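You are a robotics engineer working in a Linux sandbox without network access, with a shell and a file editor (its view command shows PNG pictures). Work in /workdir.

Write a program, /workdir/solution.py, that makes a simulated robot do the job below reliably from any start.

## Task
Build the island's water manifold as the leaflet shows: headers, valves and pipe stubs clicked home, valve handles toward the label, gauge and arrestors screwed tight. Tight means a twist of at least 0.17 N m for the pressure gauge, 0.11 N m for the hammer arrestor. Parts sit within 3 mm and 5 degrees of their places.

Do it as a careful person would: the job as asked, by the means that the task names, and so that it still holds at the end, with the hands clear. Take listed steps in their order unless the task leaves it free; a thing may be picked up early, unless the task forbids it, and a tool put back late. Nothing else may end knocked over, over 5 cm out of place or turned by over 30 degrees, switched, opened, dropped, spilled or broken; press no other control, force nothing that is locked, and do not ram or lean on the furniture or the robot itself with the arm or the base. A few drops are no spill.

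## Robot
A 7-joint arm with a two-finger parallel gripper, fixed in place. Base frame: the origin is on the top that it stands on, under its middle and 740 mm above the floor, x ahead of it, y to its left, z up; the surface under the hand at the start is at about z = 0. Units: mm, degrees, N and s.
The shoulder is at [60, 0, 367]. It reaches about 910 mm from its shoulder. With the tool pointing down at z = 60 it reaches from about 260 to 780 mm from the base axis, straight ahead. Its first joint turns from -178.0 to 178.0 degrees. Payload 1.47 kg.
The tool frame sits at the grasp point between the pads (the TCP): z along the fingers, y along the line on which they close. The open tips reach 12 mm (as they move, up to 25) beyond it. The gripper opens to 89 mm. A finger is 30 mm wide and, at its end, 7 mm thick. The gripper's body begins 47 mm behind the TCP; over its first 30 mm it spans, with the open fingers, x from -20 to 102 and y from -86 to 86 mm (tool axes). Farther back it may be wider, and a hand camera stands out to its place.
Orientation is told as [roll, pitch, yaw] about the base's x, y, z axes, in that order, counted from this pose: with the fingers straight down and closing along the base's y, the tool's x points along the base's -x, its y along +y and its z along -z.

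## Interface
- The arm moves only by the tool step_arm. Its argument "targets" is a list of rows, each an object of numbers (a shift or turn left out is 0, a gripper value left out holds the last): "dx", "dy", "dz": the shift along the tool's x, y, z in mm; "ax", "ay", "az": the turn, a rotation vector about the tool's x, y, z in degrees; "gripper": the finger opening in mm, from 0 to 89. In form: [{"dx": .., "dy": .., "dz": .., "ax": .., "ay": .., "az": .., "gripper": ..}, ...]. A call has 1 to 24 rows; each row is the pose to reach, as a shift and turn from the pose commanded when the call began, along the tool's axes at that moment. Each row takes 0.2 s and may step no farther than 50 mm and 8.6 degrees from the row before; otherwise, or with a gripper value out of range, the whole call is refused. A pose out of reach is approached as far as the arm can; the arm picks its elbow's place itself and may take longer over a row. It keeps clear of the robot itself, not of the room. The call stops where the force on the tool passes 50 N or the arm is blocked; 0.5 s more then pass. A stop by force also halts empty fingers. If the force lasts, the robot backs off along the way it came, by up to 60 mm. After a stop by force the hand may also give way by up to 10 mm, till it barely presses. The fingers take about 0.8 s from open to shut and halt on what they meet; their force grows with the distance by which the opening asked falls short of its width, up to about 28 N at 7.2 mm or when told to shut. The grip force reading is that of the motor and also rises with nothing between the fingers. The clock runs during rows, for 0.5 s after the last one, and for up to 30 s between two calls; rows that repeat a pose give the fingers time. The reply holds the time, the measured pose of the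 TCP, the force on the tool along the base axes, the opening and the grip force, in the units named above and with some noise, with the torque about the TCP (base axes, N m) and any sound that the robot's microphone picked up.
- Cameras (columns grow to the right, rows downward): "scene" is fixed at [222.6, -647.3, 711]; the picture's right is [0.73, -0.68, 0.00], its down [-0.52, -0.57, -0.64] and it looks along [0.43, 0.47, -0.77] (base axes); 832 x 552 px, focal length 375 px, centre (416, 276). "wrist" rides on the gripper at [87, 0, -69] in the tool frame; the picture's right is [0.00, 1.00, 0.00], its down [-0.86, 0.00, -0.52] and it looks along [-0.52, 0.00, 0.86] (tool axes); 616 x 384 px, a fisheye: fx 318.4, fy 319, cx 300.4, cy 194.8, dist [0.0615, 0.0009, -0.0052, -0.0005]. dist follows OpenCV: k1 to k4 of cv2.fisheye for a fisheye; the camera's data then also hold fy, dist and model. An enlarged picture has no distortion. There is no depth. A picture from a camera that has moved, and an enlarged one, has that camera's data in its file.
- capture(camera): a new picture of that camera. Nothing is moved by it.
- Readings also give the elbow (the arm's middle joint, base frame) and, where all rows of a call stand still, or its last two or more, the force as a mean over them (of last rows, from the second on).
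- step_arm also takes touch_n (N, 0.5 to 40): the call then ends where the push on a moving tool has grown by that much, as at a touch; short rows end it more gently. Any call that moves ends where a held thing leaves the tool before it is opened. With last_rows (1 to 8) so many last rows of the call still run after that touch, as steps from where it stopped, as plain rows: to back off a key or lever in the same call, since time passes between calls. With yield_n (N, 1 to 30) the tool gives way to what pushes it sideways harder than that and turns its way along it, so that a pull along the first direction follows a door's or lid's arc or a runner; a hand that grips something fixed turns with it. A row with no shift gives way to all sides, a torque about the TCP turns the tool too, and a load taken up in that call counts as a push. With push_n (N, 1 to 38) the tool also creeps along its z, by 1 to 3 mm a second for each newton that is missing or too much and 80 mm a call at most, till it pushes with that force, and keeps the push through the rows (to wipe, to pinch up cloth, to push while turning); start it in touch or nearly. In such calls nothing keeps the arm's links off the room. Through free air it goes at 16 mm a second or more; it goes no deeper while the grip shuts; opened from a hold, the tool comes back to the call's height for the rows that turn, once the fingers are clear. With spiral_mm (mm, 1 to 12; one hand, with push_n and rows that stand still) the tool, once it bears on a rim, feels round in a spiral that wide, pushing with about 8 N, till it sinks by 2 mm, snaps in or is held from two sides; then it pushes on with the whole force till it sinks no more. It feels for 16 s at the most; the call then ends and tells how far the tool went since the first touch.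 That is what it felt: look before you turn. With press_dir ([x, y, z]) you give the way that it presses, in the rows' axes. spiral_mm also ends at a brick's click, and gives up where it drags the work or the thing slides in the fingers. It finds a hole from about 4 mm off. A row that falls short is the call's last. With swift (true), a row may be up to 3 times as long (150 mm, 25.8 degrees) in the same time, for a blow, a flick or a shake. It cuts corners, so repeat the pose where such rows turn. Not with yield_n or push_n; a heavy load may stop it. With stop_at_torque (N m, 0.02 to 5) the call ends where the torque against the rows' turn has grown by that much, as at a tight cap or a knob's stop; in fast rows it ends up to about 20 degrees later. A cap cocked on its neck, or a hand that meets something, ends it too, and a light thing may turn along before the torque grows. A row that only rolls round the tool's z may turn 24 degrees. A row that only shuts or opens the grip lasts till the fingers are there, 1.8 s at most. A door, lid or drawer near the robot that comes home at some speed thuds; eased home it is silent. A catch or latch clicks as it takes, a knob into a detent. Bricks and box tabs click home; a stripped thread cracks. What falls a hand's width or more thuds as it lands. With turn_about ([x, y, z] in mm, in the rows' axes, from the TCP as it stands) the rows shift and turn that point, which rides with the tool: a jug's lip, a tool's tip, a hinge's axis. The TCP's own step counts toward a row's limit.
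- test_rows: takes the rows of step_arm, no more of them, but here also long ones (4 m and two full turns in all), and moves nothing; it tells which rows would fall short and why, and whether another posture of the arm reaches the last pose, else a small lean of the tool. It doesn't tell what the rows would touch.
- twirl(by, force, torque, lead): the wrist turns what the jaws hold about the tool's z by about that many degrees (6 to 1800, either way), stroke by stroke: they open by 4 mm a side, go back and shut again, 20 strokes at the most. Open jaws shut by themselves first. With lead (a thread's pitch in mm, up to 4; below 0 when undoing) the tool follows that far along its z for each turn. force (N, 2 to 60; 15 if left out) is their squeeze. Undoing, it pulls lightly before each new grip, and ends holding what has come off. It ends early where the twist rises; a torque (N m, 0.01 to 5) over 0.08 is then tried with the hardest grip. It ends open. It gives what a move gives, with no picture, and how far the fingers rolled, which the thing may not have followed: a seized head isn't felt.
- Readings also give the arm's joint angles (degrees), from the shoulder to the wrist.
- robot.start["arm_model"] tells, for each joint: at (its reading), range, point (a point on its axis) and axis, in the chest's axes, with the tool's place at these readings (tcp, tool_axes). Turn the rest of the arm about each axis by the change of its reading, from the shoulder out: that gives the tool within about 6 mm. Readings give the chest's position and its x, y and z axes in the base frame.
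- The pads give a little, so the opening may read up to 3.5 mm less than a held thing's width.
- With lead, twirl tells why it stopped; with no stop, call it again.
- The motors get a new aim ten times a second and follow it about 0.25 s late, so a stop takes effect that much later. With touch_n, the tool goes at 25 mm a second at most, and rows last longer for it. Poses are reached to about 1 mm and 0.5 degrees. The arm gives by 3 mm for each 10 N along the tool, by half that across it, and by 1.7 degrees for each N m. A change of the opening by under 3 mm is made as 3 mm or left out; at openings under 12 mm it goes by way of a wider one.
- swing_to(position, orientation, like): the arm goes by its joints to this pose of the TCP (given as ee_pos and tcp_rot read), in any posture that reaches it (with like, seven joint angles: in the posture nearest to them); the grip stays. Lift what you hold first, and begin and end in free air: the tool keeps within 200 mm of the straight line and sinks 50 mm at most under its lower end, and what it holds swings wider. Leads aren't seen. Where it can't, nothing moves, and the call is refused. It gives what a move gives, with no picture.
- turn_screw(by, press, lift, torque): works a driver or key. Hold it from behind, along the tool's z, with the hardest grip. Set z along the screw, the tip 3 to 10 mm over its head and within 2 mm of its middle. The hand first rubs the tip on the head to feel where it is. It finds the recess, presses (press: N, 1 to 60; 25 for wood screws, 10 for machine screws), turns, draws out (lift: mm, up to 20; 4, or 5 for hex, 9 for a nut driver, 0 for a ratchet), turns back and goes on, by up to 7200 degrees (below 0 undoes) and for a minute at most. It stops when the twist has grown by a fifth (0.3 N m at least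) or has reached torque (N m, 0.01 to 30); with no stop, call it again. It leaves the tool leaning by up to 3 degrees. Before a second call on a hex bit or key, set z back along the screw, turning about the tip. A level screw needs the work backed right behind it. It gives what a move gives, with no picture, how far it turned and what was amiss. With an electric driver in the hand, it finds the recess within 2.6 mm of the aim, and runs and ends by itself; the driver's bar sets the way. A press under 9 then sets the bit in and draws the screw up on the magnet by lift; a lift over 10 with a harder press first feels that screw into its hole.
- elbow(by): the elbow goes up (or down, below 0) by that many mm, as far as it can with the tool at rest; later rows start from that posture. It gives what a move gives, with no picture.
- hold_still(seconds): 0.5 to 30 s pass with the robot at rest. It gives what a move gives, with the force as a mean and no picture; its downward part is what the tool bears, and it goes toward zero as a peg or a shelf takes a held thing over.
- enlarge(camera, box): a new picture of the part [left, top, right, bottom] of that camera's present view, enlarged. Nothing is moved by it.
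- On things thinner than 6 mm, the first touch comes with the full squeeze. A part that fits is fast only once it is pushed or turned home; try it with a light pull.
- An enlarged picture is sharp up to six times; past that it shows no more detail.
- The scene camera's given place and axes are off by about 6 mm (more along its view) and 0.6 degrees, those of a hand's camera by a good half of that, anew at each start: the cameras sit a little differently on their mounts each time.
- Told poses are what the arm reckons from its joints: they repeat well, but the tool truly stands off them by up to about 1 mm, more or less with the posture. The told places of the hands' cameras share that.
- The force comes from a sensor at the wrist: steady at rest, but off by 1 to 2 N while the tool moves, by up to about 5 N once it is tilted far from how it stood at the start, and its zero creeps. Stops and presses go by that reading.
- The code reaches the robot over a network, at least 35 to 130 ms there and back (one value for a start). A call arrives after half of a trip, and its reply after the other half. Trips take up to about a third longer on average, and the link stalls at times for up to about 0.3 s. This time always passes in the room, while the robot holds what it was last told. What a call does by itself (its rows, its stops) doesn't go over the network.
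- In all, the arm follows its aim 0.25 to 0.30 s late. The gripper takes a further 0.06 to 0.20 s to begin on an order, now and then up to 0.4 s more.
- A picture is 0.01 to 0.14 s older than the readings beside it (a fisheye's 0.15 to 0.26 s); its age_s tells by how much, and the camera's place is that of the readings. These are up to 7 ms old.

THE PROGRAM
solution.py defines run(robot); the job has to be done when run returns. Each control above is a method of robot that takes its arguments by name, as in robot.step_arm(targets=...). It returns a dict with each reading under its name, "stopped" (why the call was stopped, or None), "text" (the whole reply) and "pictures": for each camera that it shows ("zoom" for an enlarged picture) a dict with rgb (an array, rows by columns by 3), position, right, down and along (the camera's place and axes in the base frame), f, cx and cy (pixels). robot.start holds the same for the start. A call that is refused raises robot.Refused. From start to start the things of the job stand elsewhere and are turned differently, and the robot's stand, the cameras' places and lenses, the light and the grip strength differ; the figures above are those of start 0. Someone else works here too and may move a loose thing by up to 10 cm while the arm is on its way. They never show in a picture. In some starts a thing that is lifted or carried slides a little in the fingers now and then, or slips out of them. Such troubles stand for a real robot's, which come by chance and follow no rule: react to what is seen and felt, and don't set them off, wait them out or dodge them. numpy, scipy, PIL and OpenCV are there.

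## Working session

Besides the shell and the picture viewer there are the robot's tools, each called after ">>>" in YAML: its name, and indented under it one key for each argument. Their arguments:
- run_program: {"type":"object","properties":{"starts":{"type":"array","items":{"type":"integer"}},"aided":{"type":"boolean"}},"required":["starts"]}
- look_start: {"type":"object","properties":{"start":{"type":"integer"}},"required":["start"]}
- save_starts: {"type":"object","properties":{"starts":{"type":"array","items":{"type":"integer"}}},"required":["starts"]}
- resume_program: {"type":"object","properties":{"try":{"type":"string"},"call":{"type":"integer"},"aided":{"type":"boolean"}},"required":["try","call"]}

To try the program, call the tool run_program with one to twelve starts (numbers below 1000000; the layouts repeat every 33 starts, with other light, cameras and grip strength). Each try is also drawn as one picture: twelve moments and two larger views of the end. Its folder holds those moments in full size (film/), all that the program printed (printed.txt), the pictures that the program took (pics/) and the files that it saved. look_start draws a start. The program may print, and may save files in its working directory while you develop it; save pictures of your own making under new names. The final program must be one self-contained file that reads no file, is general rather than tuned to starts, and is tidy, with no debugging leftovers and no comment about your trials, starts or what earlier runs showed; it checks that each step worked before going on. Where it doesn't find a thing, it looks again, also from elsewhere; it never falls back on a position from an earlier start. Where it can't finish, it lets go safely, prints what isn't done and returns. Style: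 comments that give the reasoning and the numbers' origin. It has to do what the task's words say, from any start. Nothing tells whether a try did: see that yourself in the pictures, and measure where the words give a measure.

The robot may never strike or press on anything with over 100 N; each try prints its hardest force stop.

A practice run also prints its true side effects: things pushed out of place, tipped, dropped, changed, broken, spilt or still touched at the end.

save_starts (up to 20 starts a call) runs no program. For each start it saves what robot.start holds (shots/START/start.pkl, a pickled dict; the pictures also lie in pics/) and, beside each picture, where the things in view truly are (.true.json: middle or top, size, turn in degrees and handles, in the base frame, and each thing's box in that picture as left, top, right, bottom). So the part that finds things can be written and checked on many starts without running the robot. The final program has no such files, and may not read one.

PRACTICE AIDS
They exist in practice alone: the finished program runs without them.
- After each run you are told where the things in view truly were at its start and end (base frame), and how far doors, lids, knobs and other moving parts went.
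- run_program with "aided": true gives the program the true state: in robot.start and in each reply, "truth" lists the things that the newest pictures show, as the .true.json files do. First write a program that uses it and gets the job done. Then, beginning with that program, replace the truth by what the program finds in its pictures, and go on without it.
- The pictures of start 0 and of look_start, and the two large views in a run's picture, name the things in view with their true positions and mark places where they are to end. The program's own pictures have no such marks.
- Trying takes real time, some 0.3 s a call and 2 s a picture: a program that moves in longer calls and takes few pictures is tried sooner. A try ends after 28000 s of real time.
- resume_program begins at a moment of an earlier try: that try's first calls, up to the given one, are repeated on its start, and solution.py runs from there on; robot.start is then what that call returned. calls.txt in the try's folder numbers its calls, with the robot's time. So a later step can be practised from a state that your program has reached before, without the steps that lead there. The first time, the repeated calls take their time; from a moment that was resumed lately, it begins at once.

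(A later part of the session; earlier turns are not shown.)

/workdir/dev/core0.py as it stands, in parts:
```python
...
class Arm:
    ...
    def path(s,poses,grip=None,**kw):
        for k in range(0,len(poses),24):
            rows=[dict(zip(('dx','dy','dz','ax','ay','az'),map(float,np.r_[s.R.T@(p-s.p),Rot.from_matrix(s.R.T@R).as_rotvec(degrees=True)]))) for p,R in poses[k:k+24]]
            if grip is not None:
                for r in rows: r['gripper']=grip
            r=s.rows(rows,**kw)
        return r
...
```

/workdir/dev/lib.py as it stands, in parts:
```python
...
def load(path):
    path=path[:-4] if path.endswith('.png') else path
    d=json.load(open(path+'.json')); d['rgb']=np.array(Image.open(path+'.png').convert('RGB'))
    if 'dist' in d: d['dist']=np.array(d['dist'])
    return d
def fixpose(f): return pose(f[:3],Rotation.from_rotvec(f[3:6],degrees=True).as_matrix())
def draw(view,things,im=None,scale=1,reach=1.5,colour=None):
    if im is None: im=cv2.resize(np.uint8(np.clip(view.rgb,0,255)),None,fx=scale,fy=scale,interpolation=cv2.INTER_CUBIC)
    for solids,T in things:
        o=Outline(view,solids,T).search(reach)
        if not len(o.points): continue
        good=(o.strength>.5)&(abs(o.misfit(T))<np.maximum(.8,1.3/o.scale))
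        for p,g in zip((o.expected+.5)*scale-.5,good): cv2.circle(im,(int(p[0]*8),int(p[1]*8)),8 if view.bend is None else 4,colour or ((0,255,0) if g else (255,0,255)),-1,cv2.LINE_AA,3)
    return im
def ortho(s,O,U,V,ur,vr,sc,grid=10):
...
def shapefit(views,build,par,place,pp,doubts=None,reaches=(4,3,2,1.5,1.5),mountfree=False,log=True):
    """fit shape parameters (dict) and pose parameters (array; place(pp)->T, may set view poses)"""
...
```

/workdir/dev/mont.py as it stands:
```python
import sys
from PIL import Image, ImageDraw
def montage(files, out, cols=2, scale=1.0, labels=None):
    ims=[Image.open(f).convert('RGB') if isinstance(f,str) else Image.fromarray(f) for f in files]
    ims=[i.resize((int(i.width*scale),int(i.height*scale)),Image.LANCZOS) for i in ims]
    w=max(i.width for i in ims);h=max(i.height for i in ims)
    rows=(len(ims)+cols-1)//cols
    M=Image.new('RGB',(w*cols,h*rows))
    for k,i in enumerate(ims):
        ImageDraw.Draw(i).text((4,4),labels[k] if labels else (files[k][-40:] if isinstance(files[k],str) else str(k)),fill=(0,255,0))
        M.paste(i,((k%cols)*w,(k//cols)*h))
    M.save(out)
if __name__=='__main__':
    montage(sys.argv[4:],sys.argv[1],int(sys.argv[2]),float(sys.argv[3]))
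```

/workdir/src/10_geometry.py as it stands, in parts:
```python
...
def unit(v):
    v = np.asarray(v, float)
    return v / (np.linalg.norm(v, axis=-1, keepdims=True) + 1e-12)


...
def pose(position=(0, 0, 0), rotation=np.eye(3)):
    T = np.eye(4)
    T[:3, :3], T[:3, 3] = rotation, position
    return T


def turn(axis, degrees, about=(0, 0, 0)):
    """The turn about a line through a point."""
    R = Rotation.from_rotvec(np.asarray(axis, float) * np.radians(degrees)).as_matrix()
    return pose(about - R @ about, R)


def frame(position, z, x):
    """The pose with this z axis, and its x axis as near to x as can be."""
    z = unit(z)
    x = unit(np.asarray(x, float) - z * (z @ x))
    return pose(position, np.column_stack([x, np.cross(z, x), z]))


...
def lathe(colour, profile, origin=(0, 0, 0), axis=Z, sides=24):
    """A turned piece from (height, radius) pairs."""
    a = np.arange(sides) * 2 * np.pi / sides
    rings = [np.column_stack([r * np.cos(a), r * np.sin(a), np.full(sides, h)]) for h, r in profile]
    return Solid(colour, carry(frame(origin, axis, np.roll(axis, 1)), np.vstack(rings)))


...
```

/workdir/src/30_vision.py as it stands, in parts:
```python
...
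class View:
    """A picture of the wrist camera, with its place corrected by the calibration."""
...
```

View /tmp/a.png

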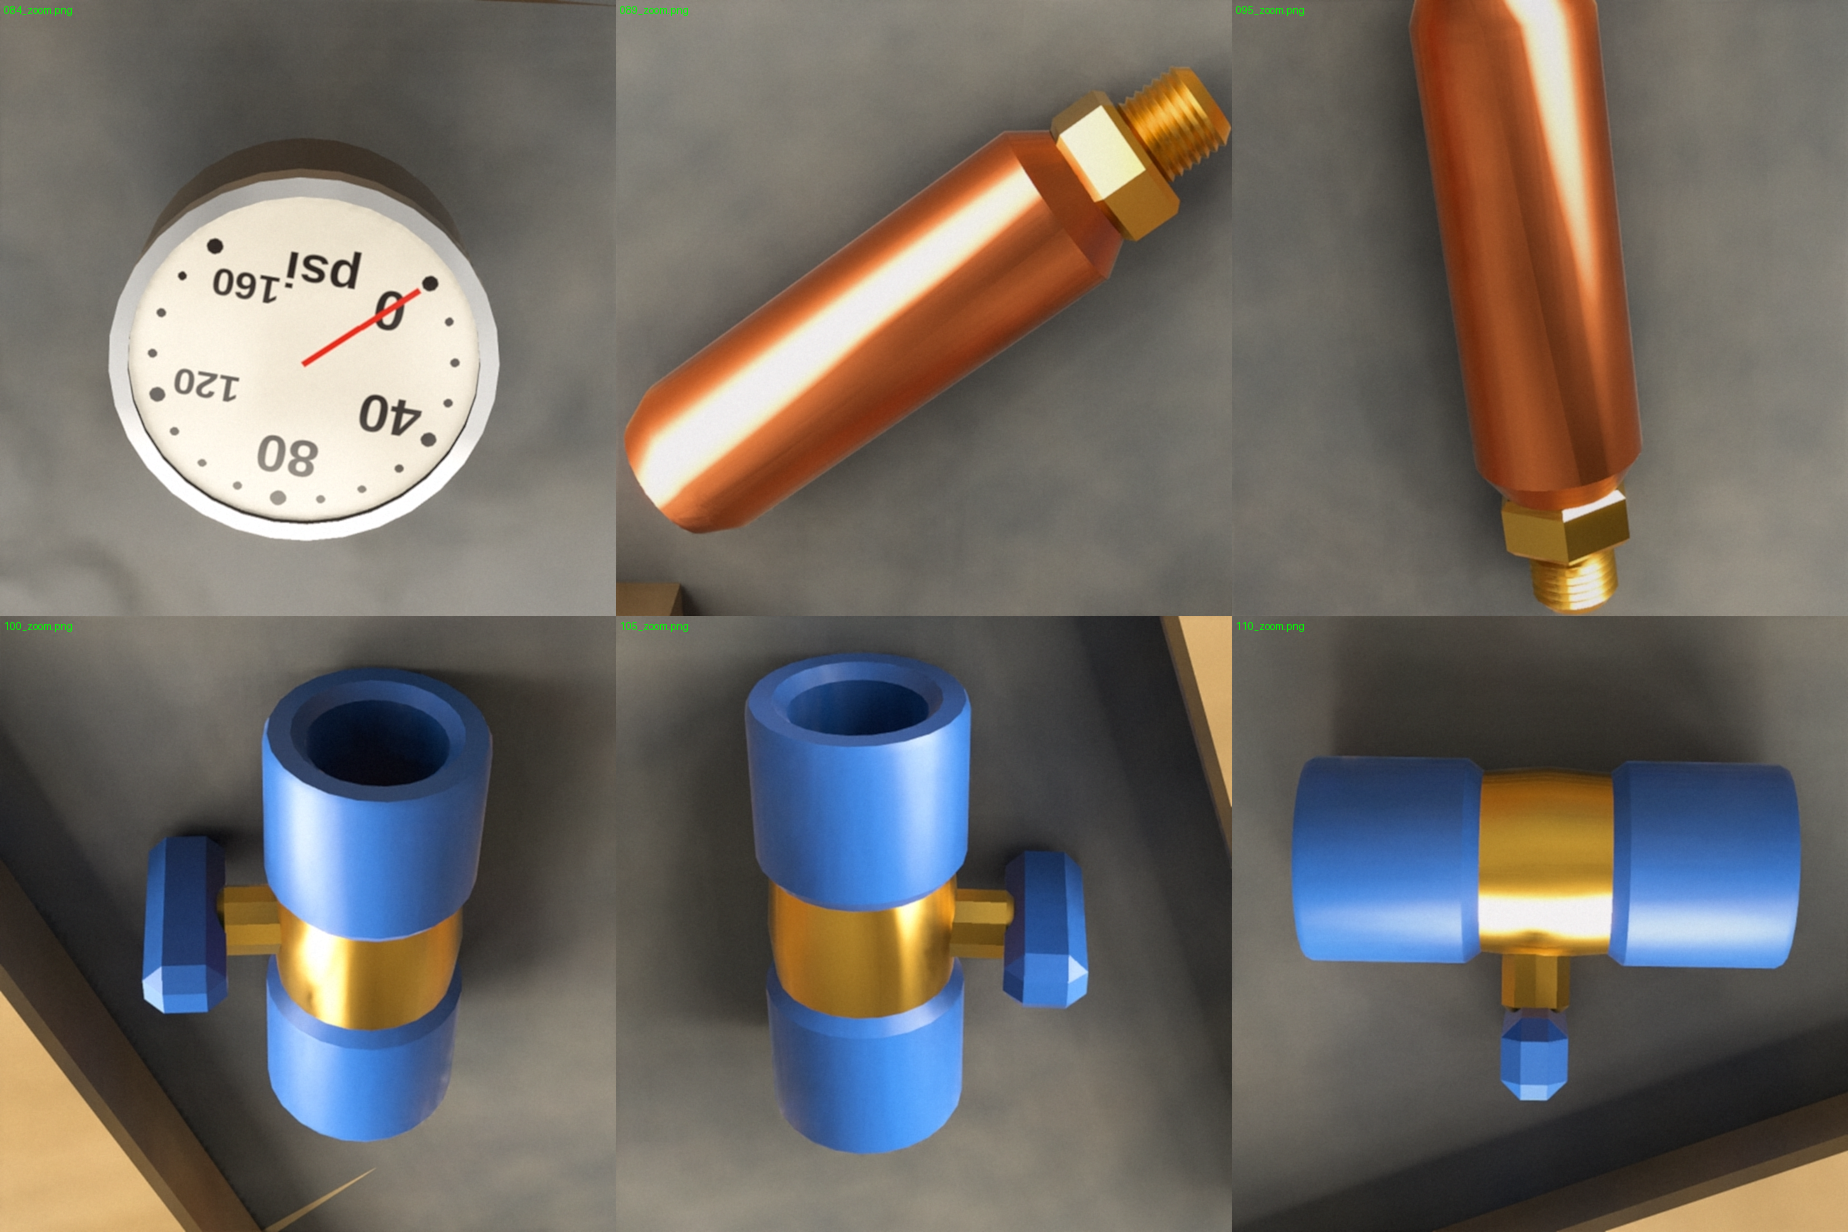

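```bash
cd /workdir && cat > /tmp/h2.py <<'E'
import sys; sys.path.insert(0,'dev')
from lib import *
P='runs/006_start0/pics/'; grey=np.array([1.04,1.0,.94]); fix=np.load('dev/fix0b.npy')
V=lambda *ns:[View(load(P+n+'_zoom'),fixpose(fix),grey=grey) for n in ns]
out=[]
def valve(p):
    S=[lathe('blue',[(s*p['a'],p['r']-1.2),(s*(p['a']+1.5),p['r']),(s*(30-1.2),p['r']),(s*30,p['r']-1)]) for s in(-1,1)]
    S.append(lathe('brass',[(-p['a'],p['rb']-1),(0,p['rb']),(p['a'],p['rb']-1)]))
    S.append(lathe('brass',[(9,p['st']),(p['h0'],p['st'])],axis=X,sides=8))
    m=(p['h0']+p['h1'])/2;w=(p['h1']-p['h0'])/2
    S.append(lathe('blue',[(-p['hl'],w*.55),(-p['hl']+2,w*1.05),(p['hl']-2,w*1.05),(p['hl'],w*.55)],(m,0,0),axis=Y,sides=8))
    return S
vs=V('100','105','110')
for yaw in (-110,70):
  place=lambda q: pose(q[:3])@turn(Z,q[3])@turn(Y,q[4])@frame((0,0,0),Y,X)@turn(Z,q[5])
  S,T,q=shapefit(vs,valve,dict(a=8,r=13,rb=12,st=4,h0=19,h1=27,hl=14),place,np.r_[280,-329,13,yaw,0,0],reaches=(4,3,2,1.5,1,.7))
  out.append(draw(vs[0],[(S,T)]))
def arrestor(p):
    return [lathe('copper',[(p['h1'],p['r0']),(p['b0'],p['r']),(p['b1'],p['r']),(96,p['r1']),(98,p['r2'])]),lathe('brass',[(p['h0'],p['rh']),(p['h1'],p['rh'])]),lathe('brass',[(0,p['rt']-1.3),(1.5,p['rt']),(p['h0'],p['rt'])])]
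vs=V('089','095')
for yaw in (-53+90,-53-90):
  place=lambda q: pose(q[:3])@turn(Z,q[3])@frame((0,0,0),X,Z)@pose((0,0,-49))
  S,T,q=shapefit(vs,arrestor,dict(h0=11,h1=19,r0=8.5,b0=24,r=12.5,b1=90,r1=10,r2=7,rh=10,rt=6.5),place,np.r_[464,254,12.5,yaw],reaches=(4,3,2,1.5,1,.7))
  out.append(draw(vs[0],[(S,T)]))
def gauge(p):
    return [lathe('black',[(p['b0'],p['r']),(p['b1'],p['r'])]),lathe('plain',[(p['b1'],25),(50.5,25)]),lathe('white',[(50,p['rf']),(51,p['rf'])]),lathe('brass',[(p['h0'],p['rh']),(p['b0'],p['rh'])]),lathe('brass',[(0,p['rt']-1.3),(1.5,p['rt']),(p['h0'],p['rt'])])]
vs=V('079','084','055')
place=lambda q: pose([q[0],q[1],0])
S,T,q=shapefit(vs,gauge,dict(b0=22,b1=46,r=24.5,rf=22.5,h0=12,rh=9,rt=6.5),place,np.r_[353,407.],reaches=(4,3,2,1.5,1,.7))
out+=[draw(v,[(S,T)]) for v in vs[:2]]
montage(out,'/tmp/a.png',3)
E
time python3 /tmp/h2.py
```

```text
{'a': 8.02, 'r': 13.33, 'rb': 18.95, 'st': 4.0, 'h0': 19.0, 'h1': 27.0, 'hl': 14.0} [ 276.34 -337.14   12.17 -110.6   -17.     -0.89] support 0.6 med 0.128
{'a': 8.37, 'r': 13.17, 'rb': 12.34, 'st': 6.02, 'h0': 20.46, 'h1': 26.49, 'hl': 13.74} [ 276.37 -337.09   12.86   69.57    0.49   30.91] support 0.83 med 0.112
{'h0': 11.0, 'h1': 19.0, 'r0': 8.5, 'b0': 24.05, 'r': 12.92, 'b1': 89.99, 'r1': 10.0, 'r2': 7.0, 'rh': 10.0, 'rt': 6.5} [463.83 254.8   16.08  15.11] support 0.04 med 0.093
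{'h0': 11.0, 'h1': 19.0, 'r0': 8.5, 'b0': 24.02, 'r': 11.23, 'b1': 89.96, 'r1': 10.0, 'r2': 7.0, 'rh': 10.0, 'rt': 6.5} [ 463.32  255.21   14.65 -148.2 ] support 0.03 med 0.06
{'b0': 28.45, 'b1': 46.07, 'r': 25.29, 'rf': 25.84, 'h0': 12.84, 'rh': 8.46, 'rt': 5.29} [353.15 406.07] support 0.77 med 0.301
real	0m3.719s
user	0m3.740s
sys	0m0.112s
```

View /tmp/a.png

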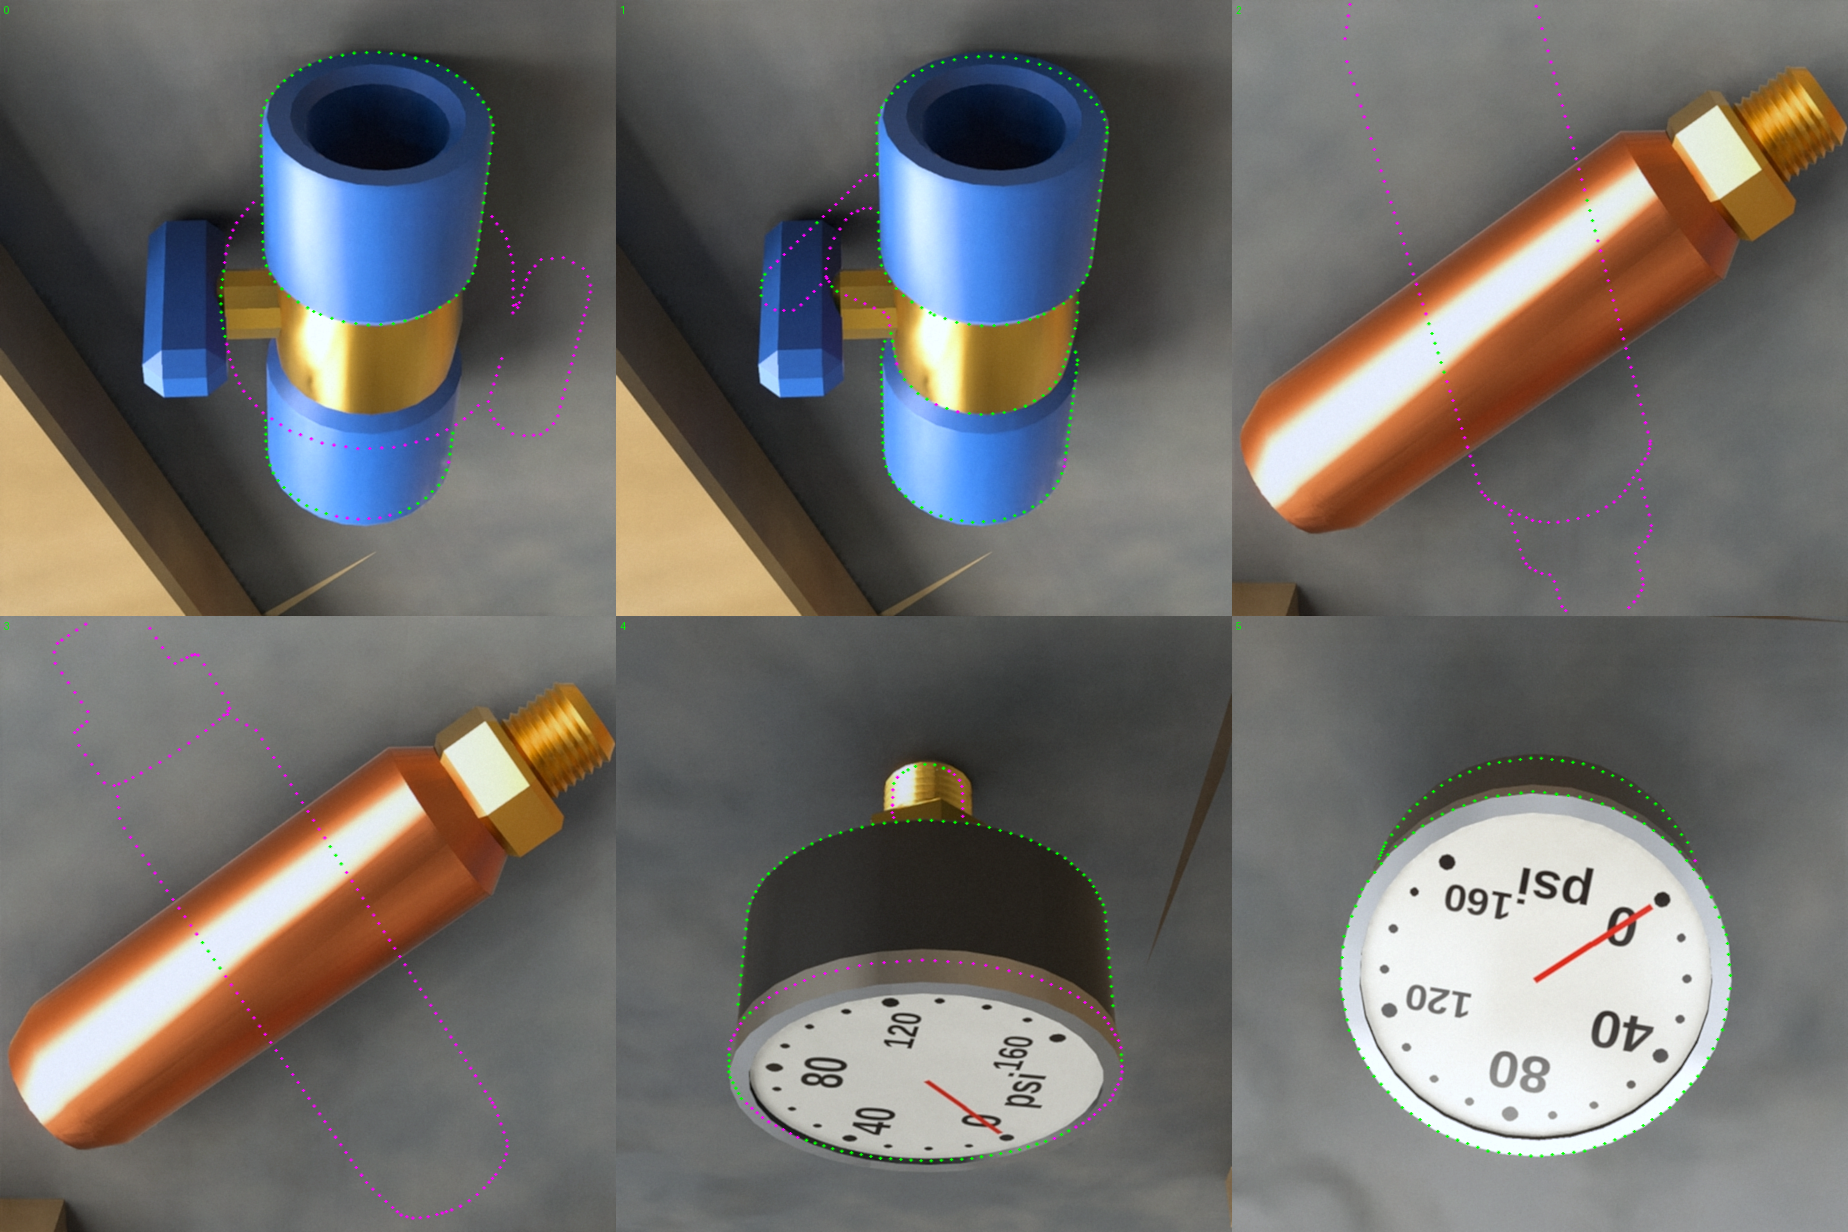

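```bash
cd /workdir && sed -i 's/for yaw in (-110,70)/for yaw in (70,)/; s/np.r_\[280,-329,13,yaw,0,0\]/np.r_[276.4,-337,13,yaw,0,0]/; s/for yaw in (-53+90,-53-90)/for yaw in (-53,127)/; s/@turn(Y,q\[4\])@frame((0,0,0),Y,X)@turn(Z,q\[5\])/@turn(Y,q[4])@frame((0,0,0),Y,X)/' /tmp/h2.py && python3 /tmp/h2.py && python3 - <<'E'
import sys; sys.path.insert(0,'dev')
from lib import *
P='runs/006_start0/pics/'; grey=np.array([1.04,1.0,.94]); fix=np.load('dev/fix0b.npy')
v=View(load(P+'079_zoom'),fixpose(fix),grey=grey)
c=np.array([353.15,406.07,0]); d=unit((v.eye-c)*[1,1,0]); U=np.cross(Z,d)
a=ortho(v,c,U,Z,(-30,30),(-10,60),9,5)
v=View(load(P+'055_zoom'),fixpose(fix),grey=grey)
d=unit((v.eye-c)*[1,1,0]); U=np.cross(Z,d)
b=ortho(v,c,U,Z,(-30,30),(-10,60),9,5)
montage([cv2.imread('/tmp/a.png')[...,::-1][:616,:1232],np.hstack([a,b])],'/tmp/b.png',1)
E
```

```text
{'a': 8.36, 'r': 13.16, 'rb': 12.34, 'st': 3.83, 'h0': 18.31, 'h1': 28.16, 'hl': 14.17} [ 276.43 -337.06   12.87   69.5    -3.22    0.  ] support 0.93 med 0.121
{'h0': 11.1, 'h1': 18.81, 'r0': 12.61, 'b0': 24.0, 'r': 12.5, 'b1': 90.0, 'r1': 10.0, 'r2': 12.97, 'rh': 7.7, 'rt': 5.97} [463.38 252.88  12.79 -53.01] support 0.18 med 0.059
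{'h0': 11.2, 'h1': 20.09, 'r0': 9.06, 'b0': 25.15, 'r': 12.5, 'b1': 89.88, 'r1': 10.1, 'r2': 6.05, 'rh': 9.59, 'rt': 6.37} [463.48 252.49  12.21 126.87] support 0.96 med 0.055
{'b0': 28.45, 'b1': 46.07, 'r': 25.29, 'rf': 25.84, 'h0': 12.84, 'rh': 8.46, 'rt': 5.29} [353.15 406.07] support 0.77 med 0.301
```

View /tmp/b.png

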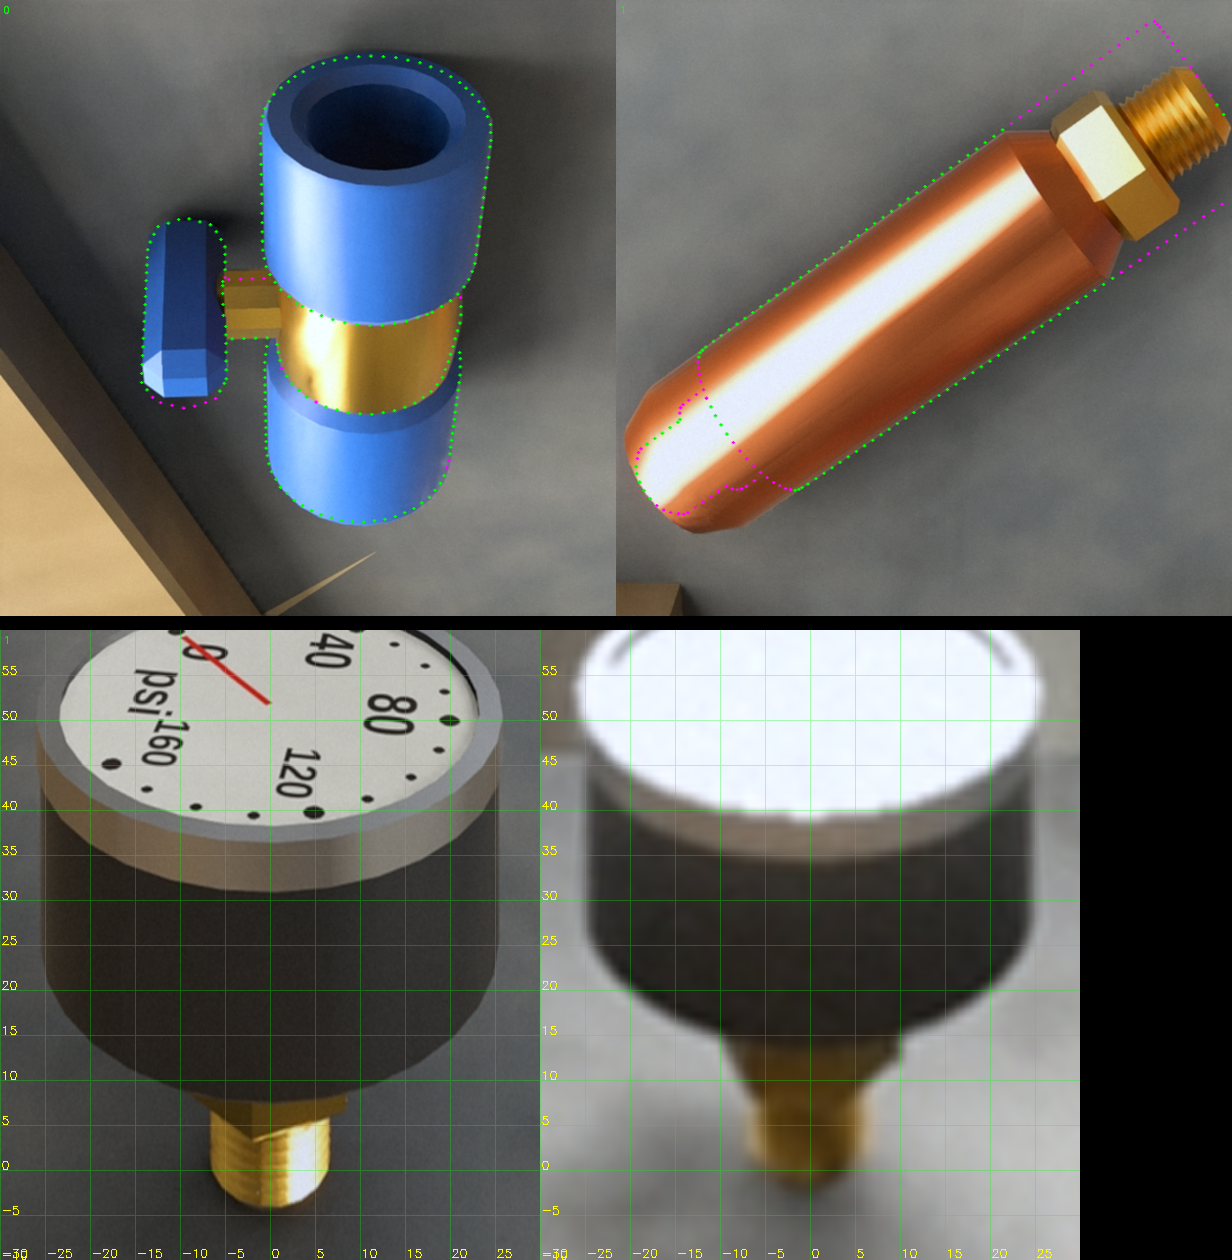

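```bash
cd /workdir && cat > /tmp/h.py <<'E'
import sys; sys.path.insert(0,'dev')
from lib import *
P='runs/006_start0/pics/'; grey=np.array([1.04,1.0,.94]); fix=np.load('dev/fix0b.npy')
V=lambda *ns:[View(load(P+n+'_zoom'),fixpose(fix),grey=grey) for n in ns]
vs=V('055','060','065','070','075')
T=pose([354.88,149.26,0])@turn(Z,-2.39); T2=pose([280.95,220.44,0])@turn(Z,-3.98)
ims=[]
for v,t,h in ((vs[0],T,160),(vs[1],T,160),(vs[3],T2,160)):
    ims.append(ortho(v,t[:3,3]+[0,0,62],t[:3,0],t[:3,1],(-h,h),(-20,20),5.8,5))
for v,t,h in ((vs[1],T,160),(vs[3],T2,160)):
    ims.append(ortho(v,t[:3,3]+[0,0,51],t[:3,0],t[:3,1],(-h,h),(-20,20),5.8,5))
ims.append(ortho(vs[3],T2[:3,3],T2[:3,0],Z,(-h,h),(0,70),5.8,5))
Image.fromarray(np.vstack(ims)).save('/tmp/a.png')
E
python3 /tmp/h.py
```

```text
(no output)
```

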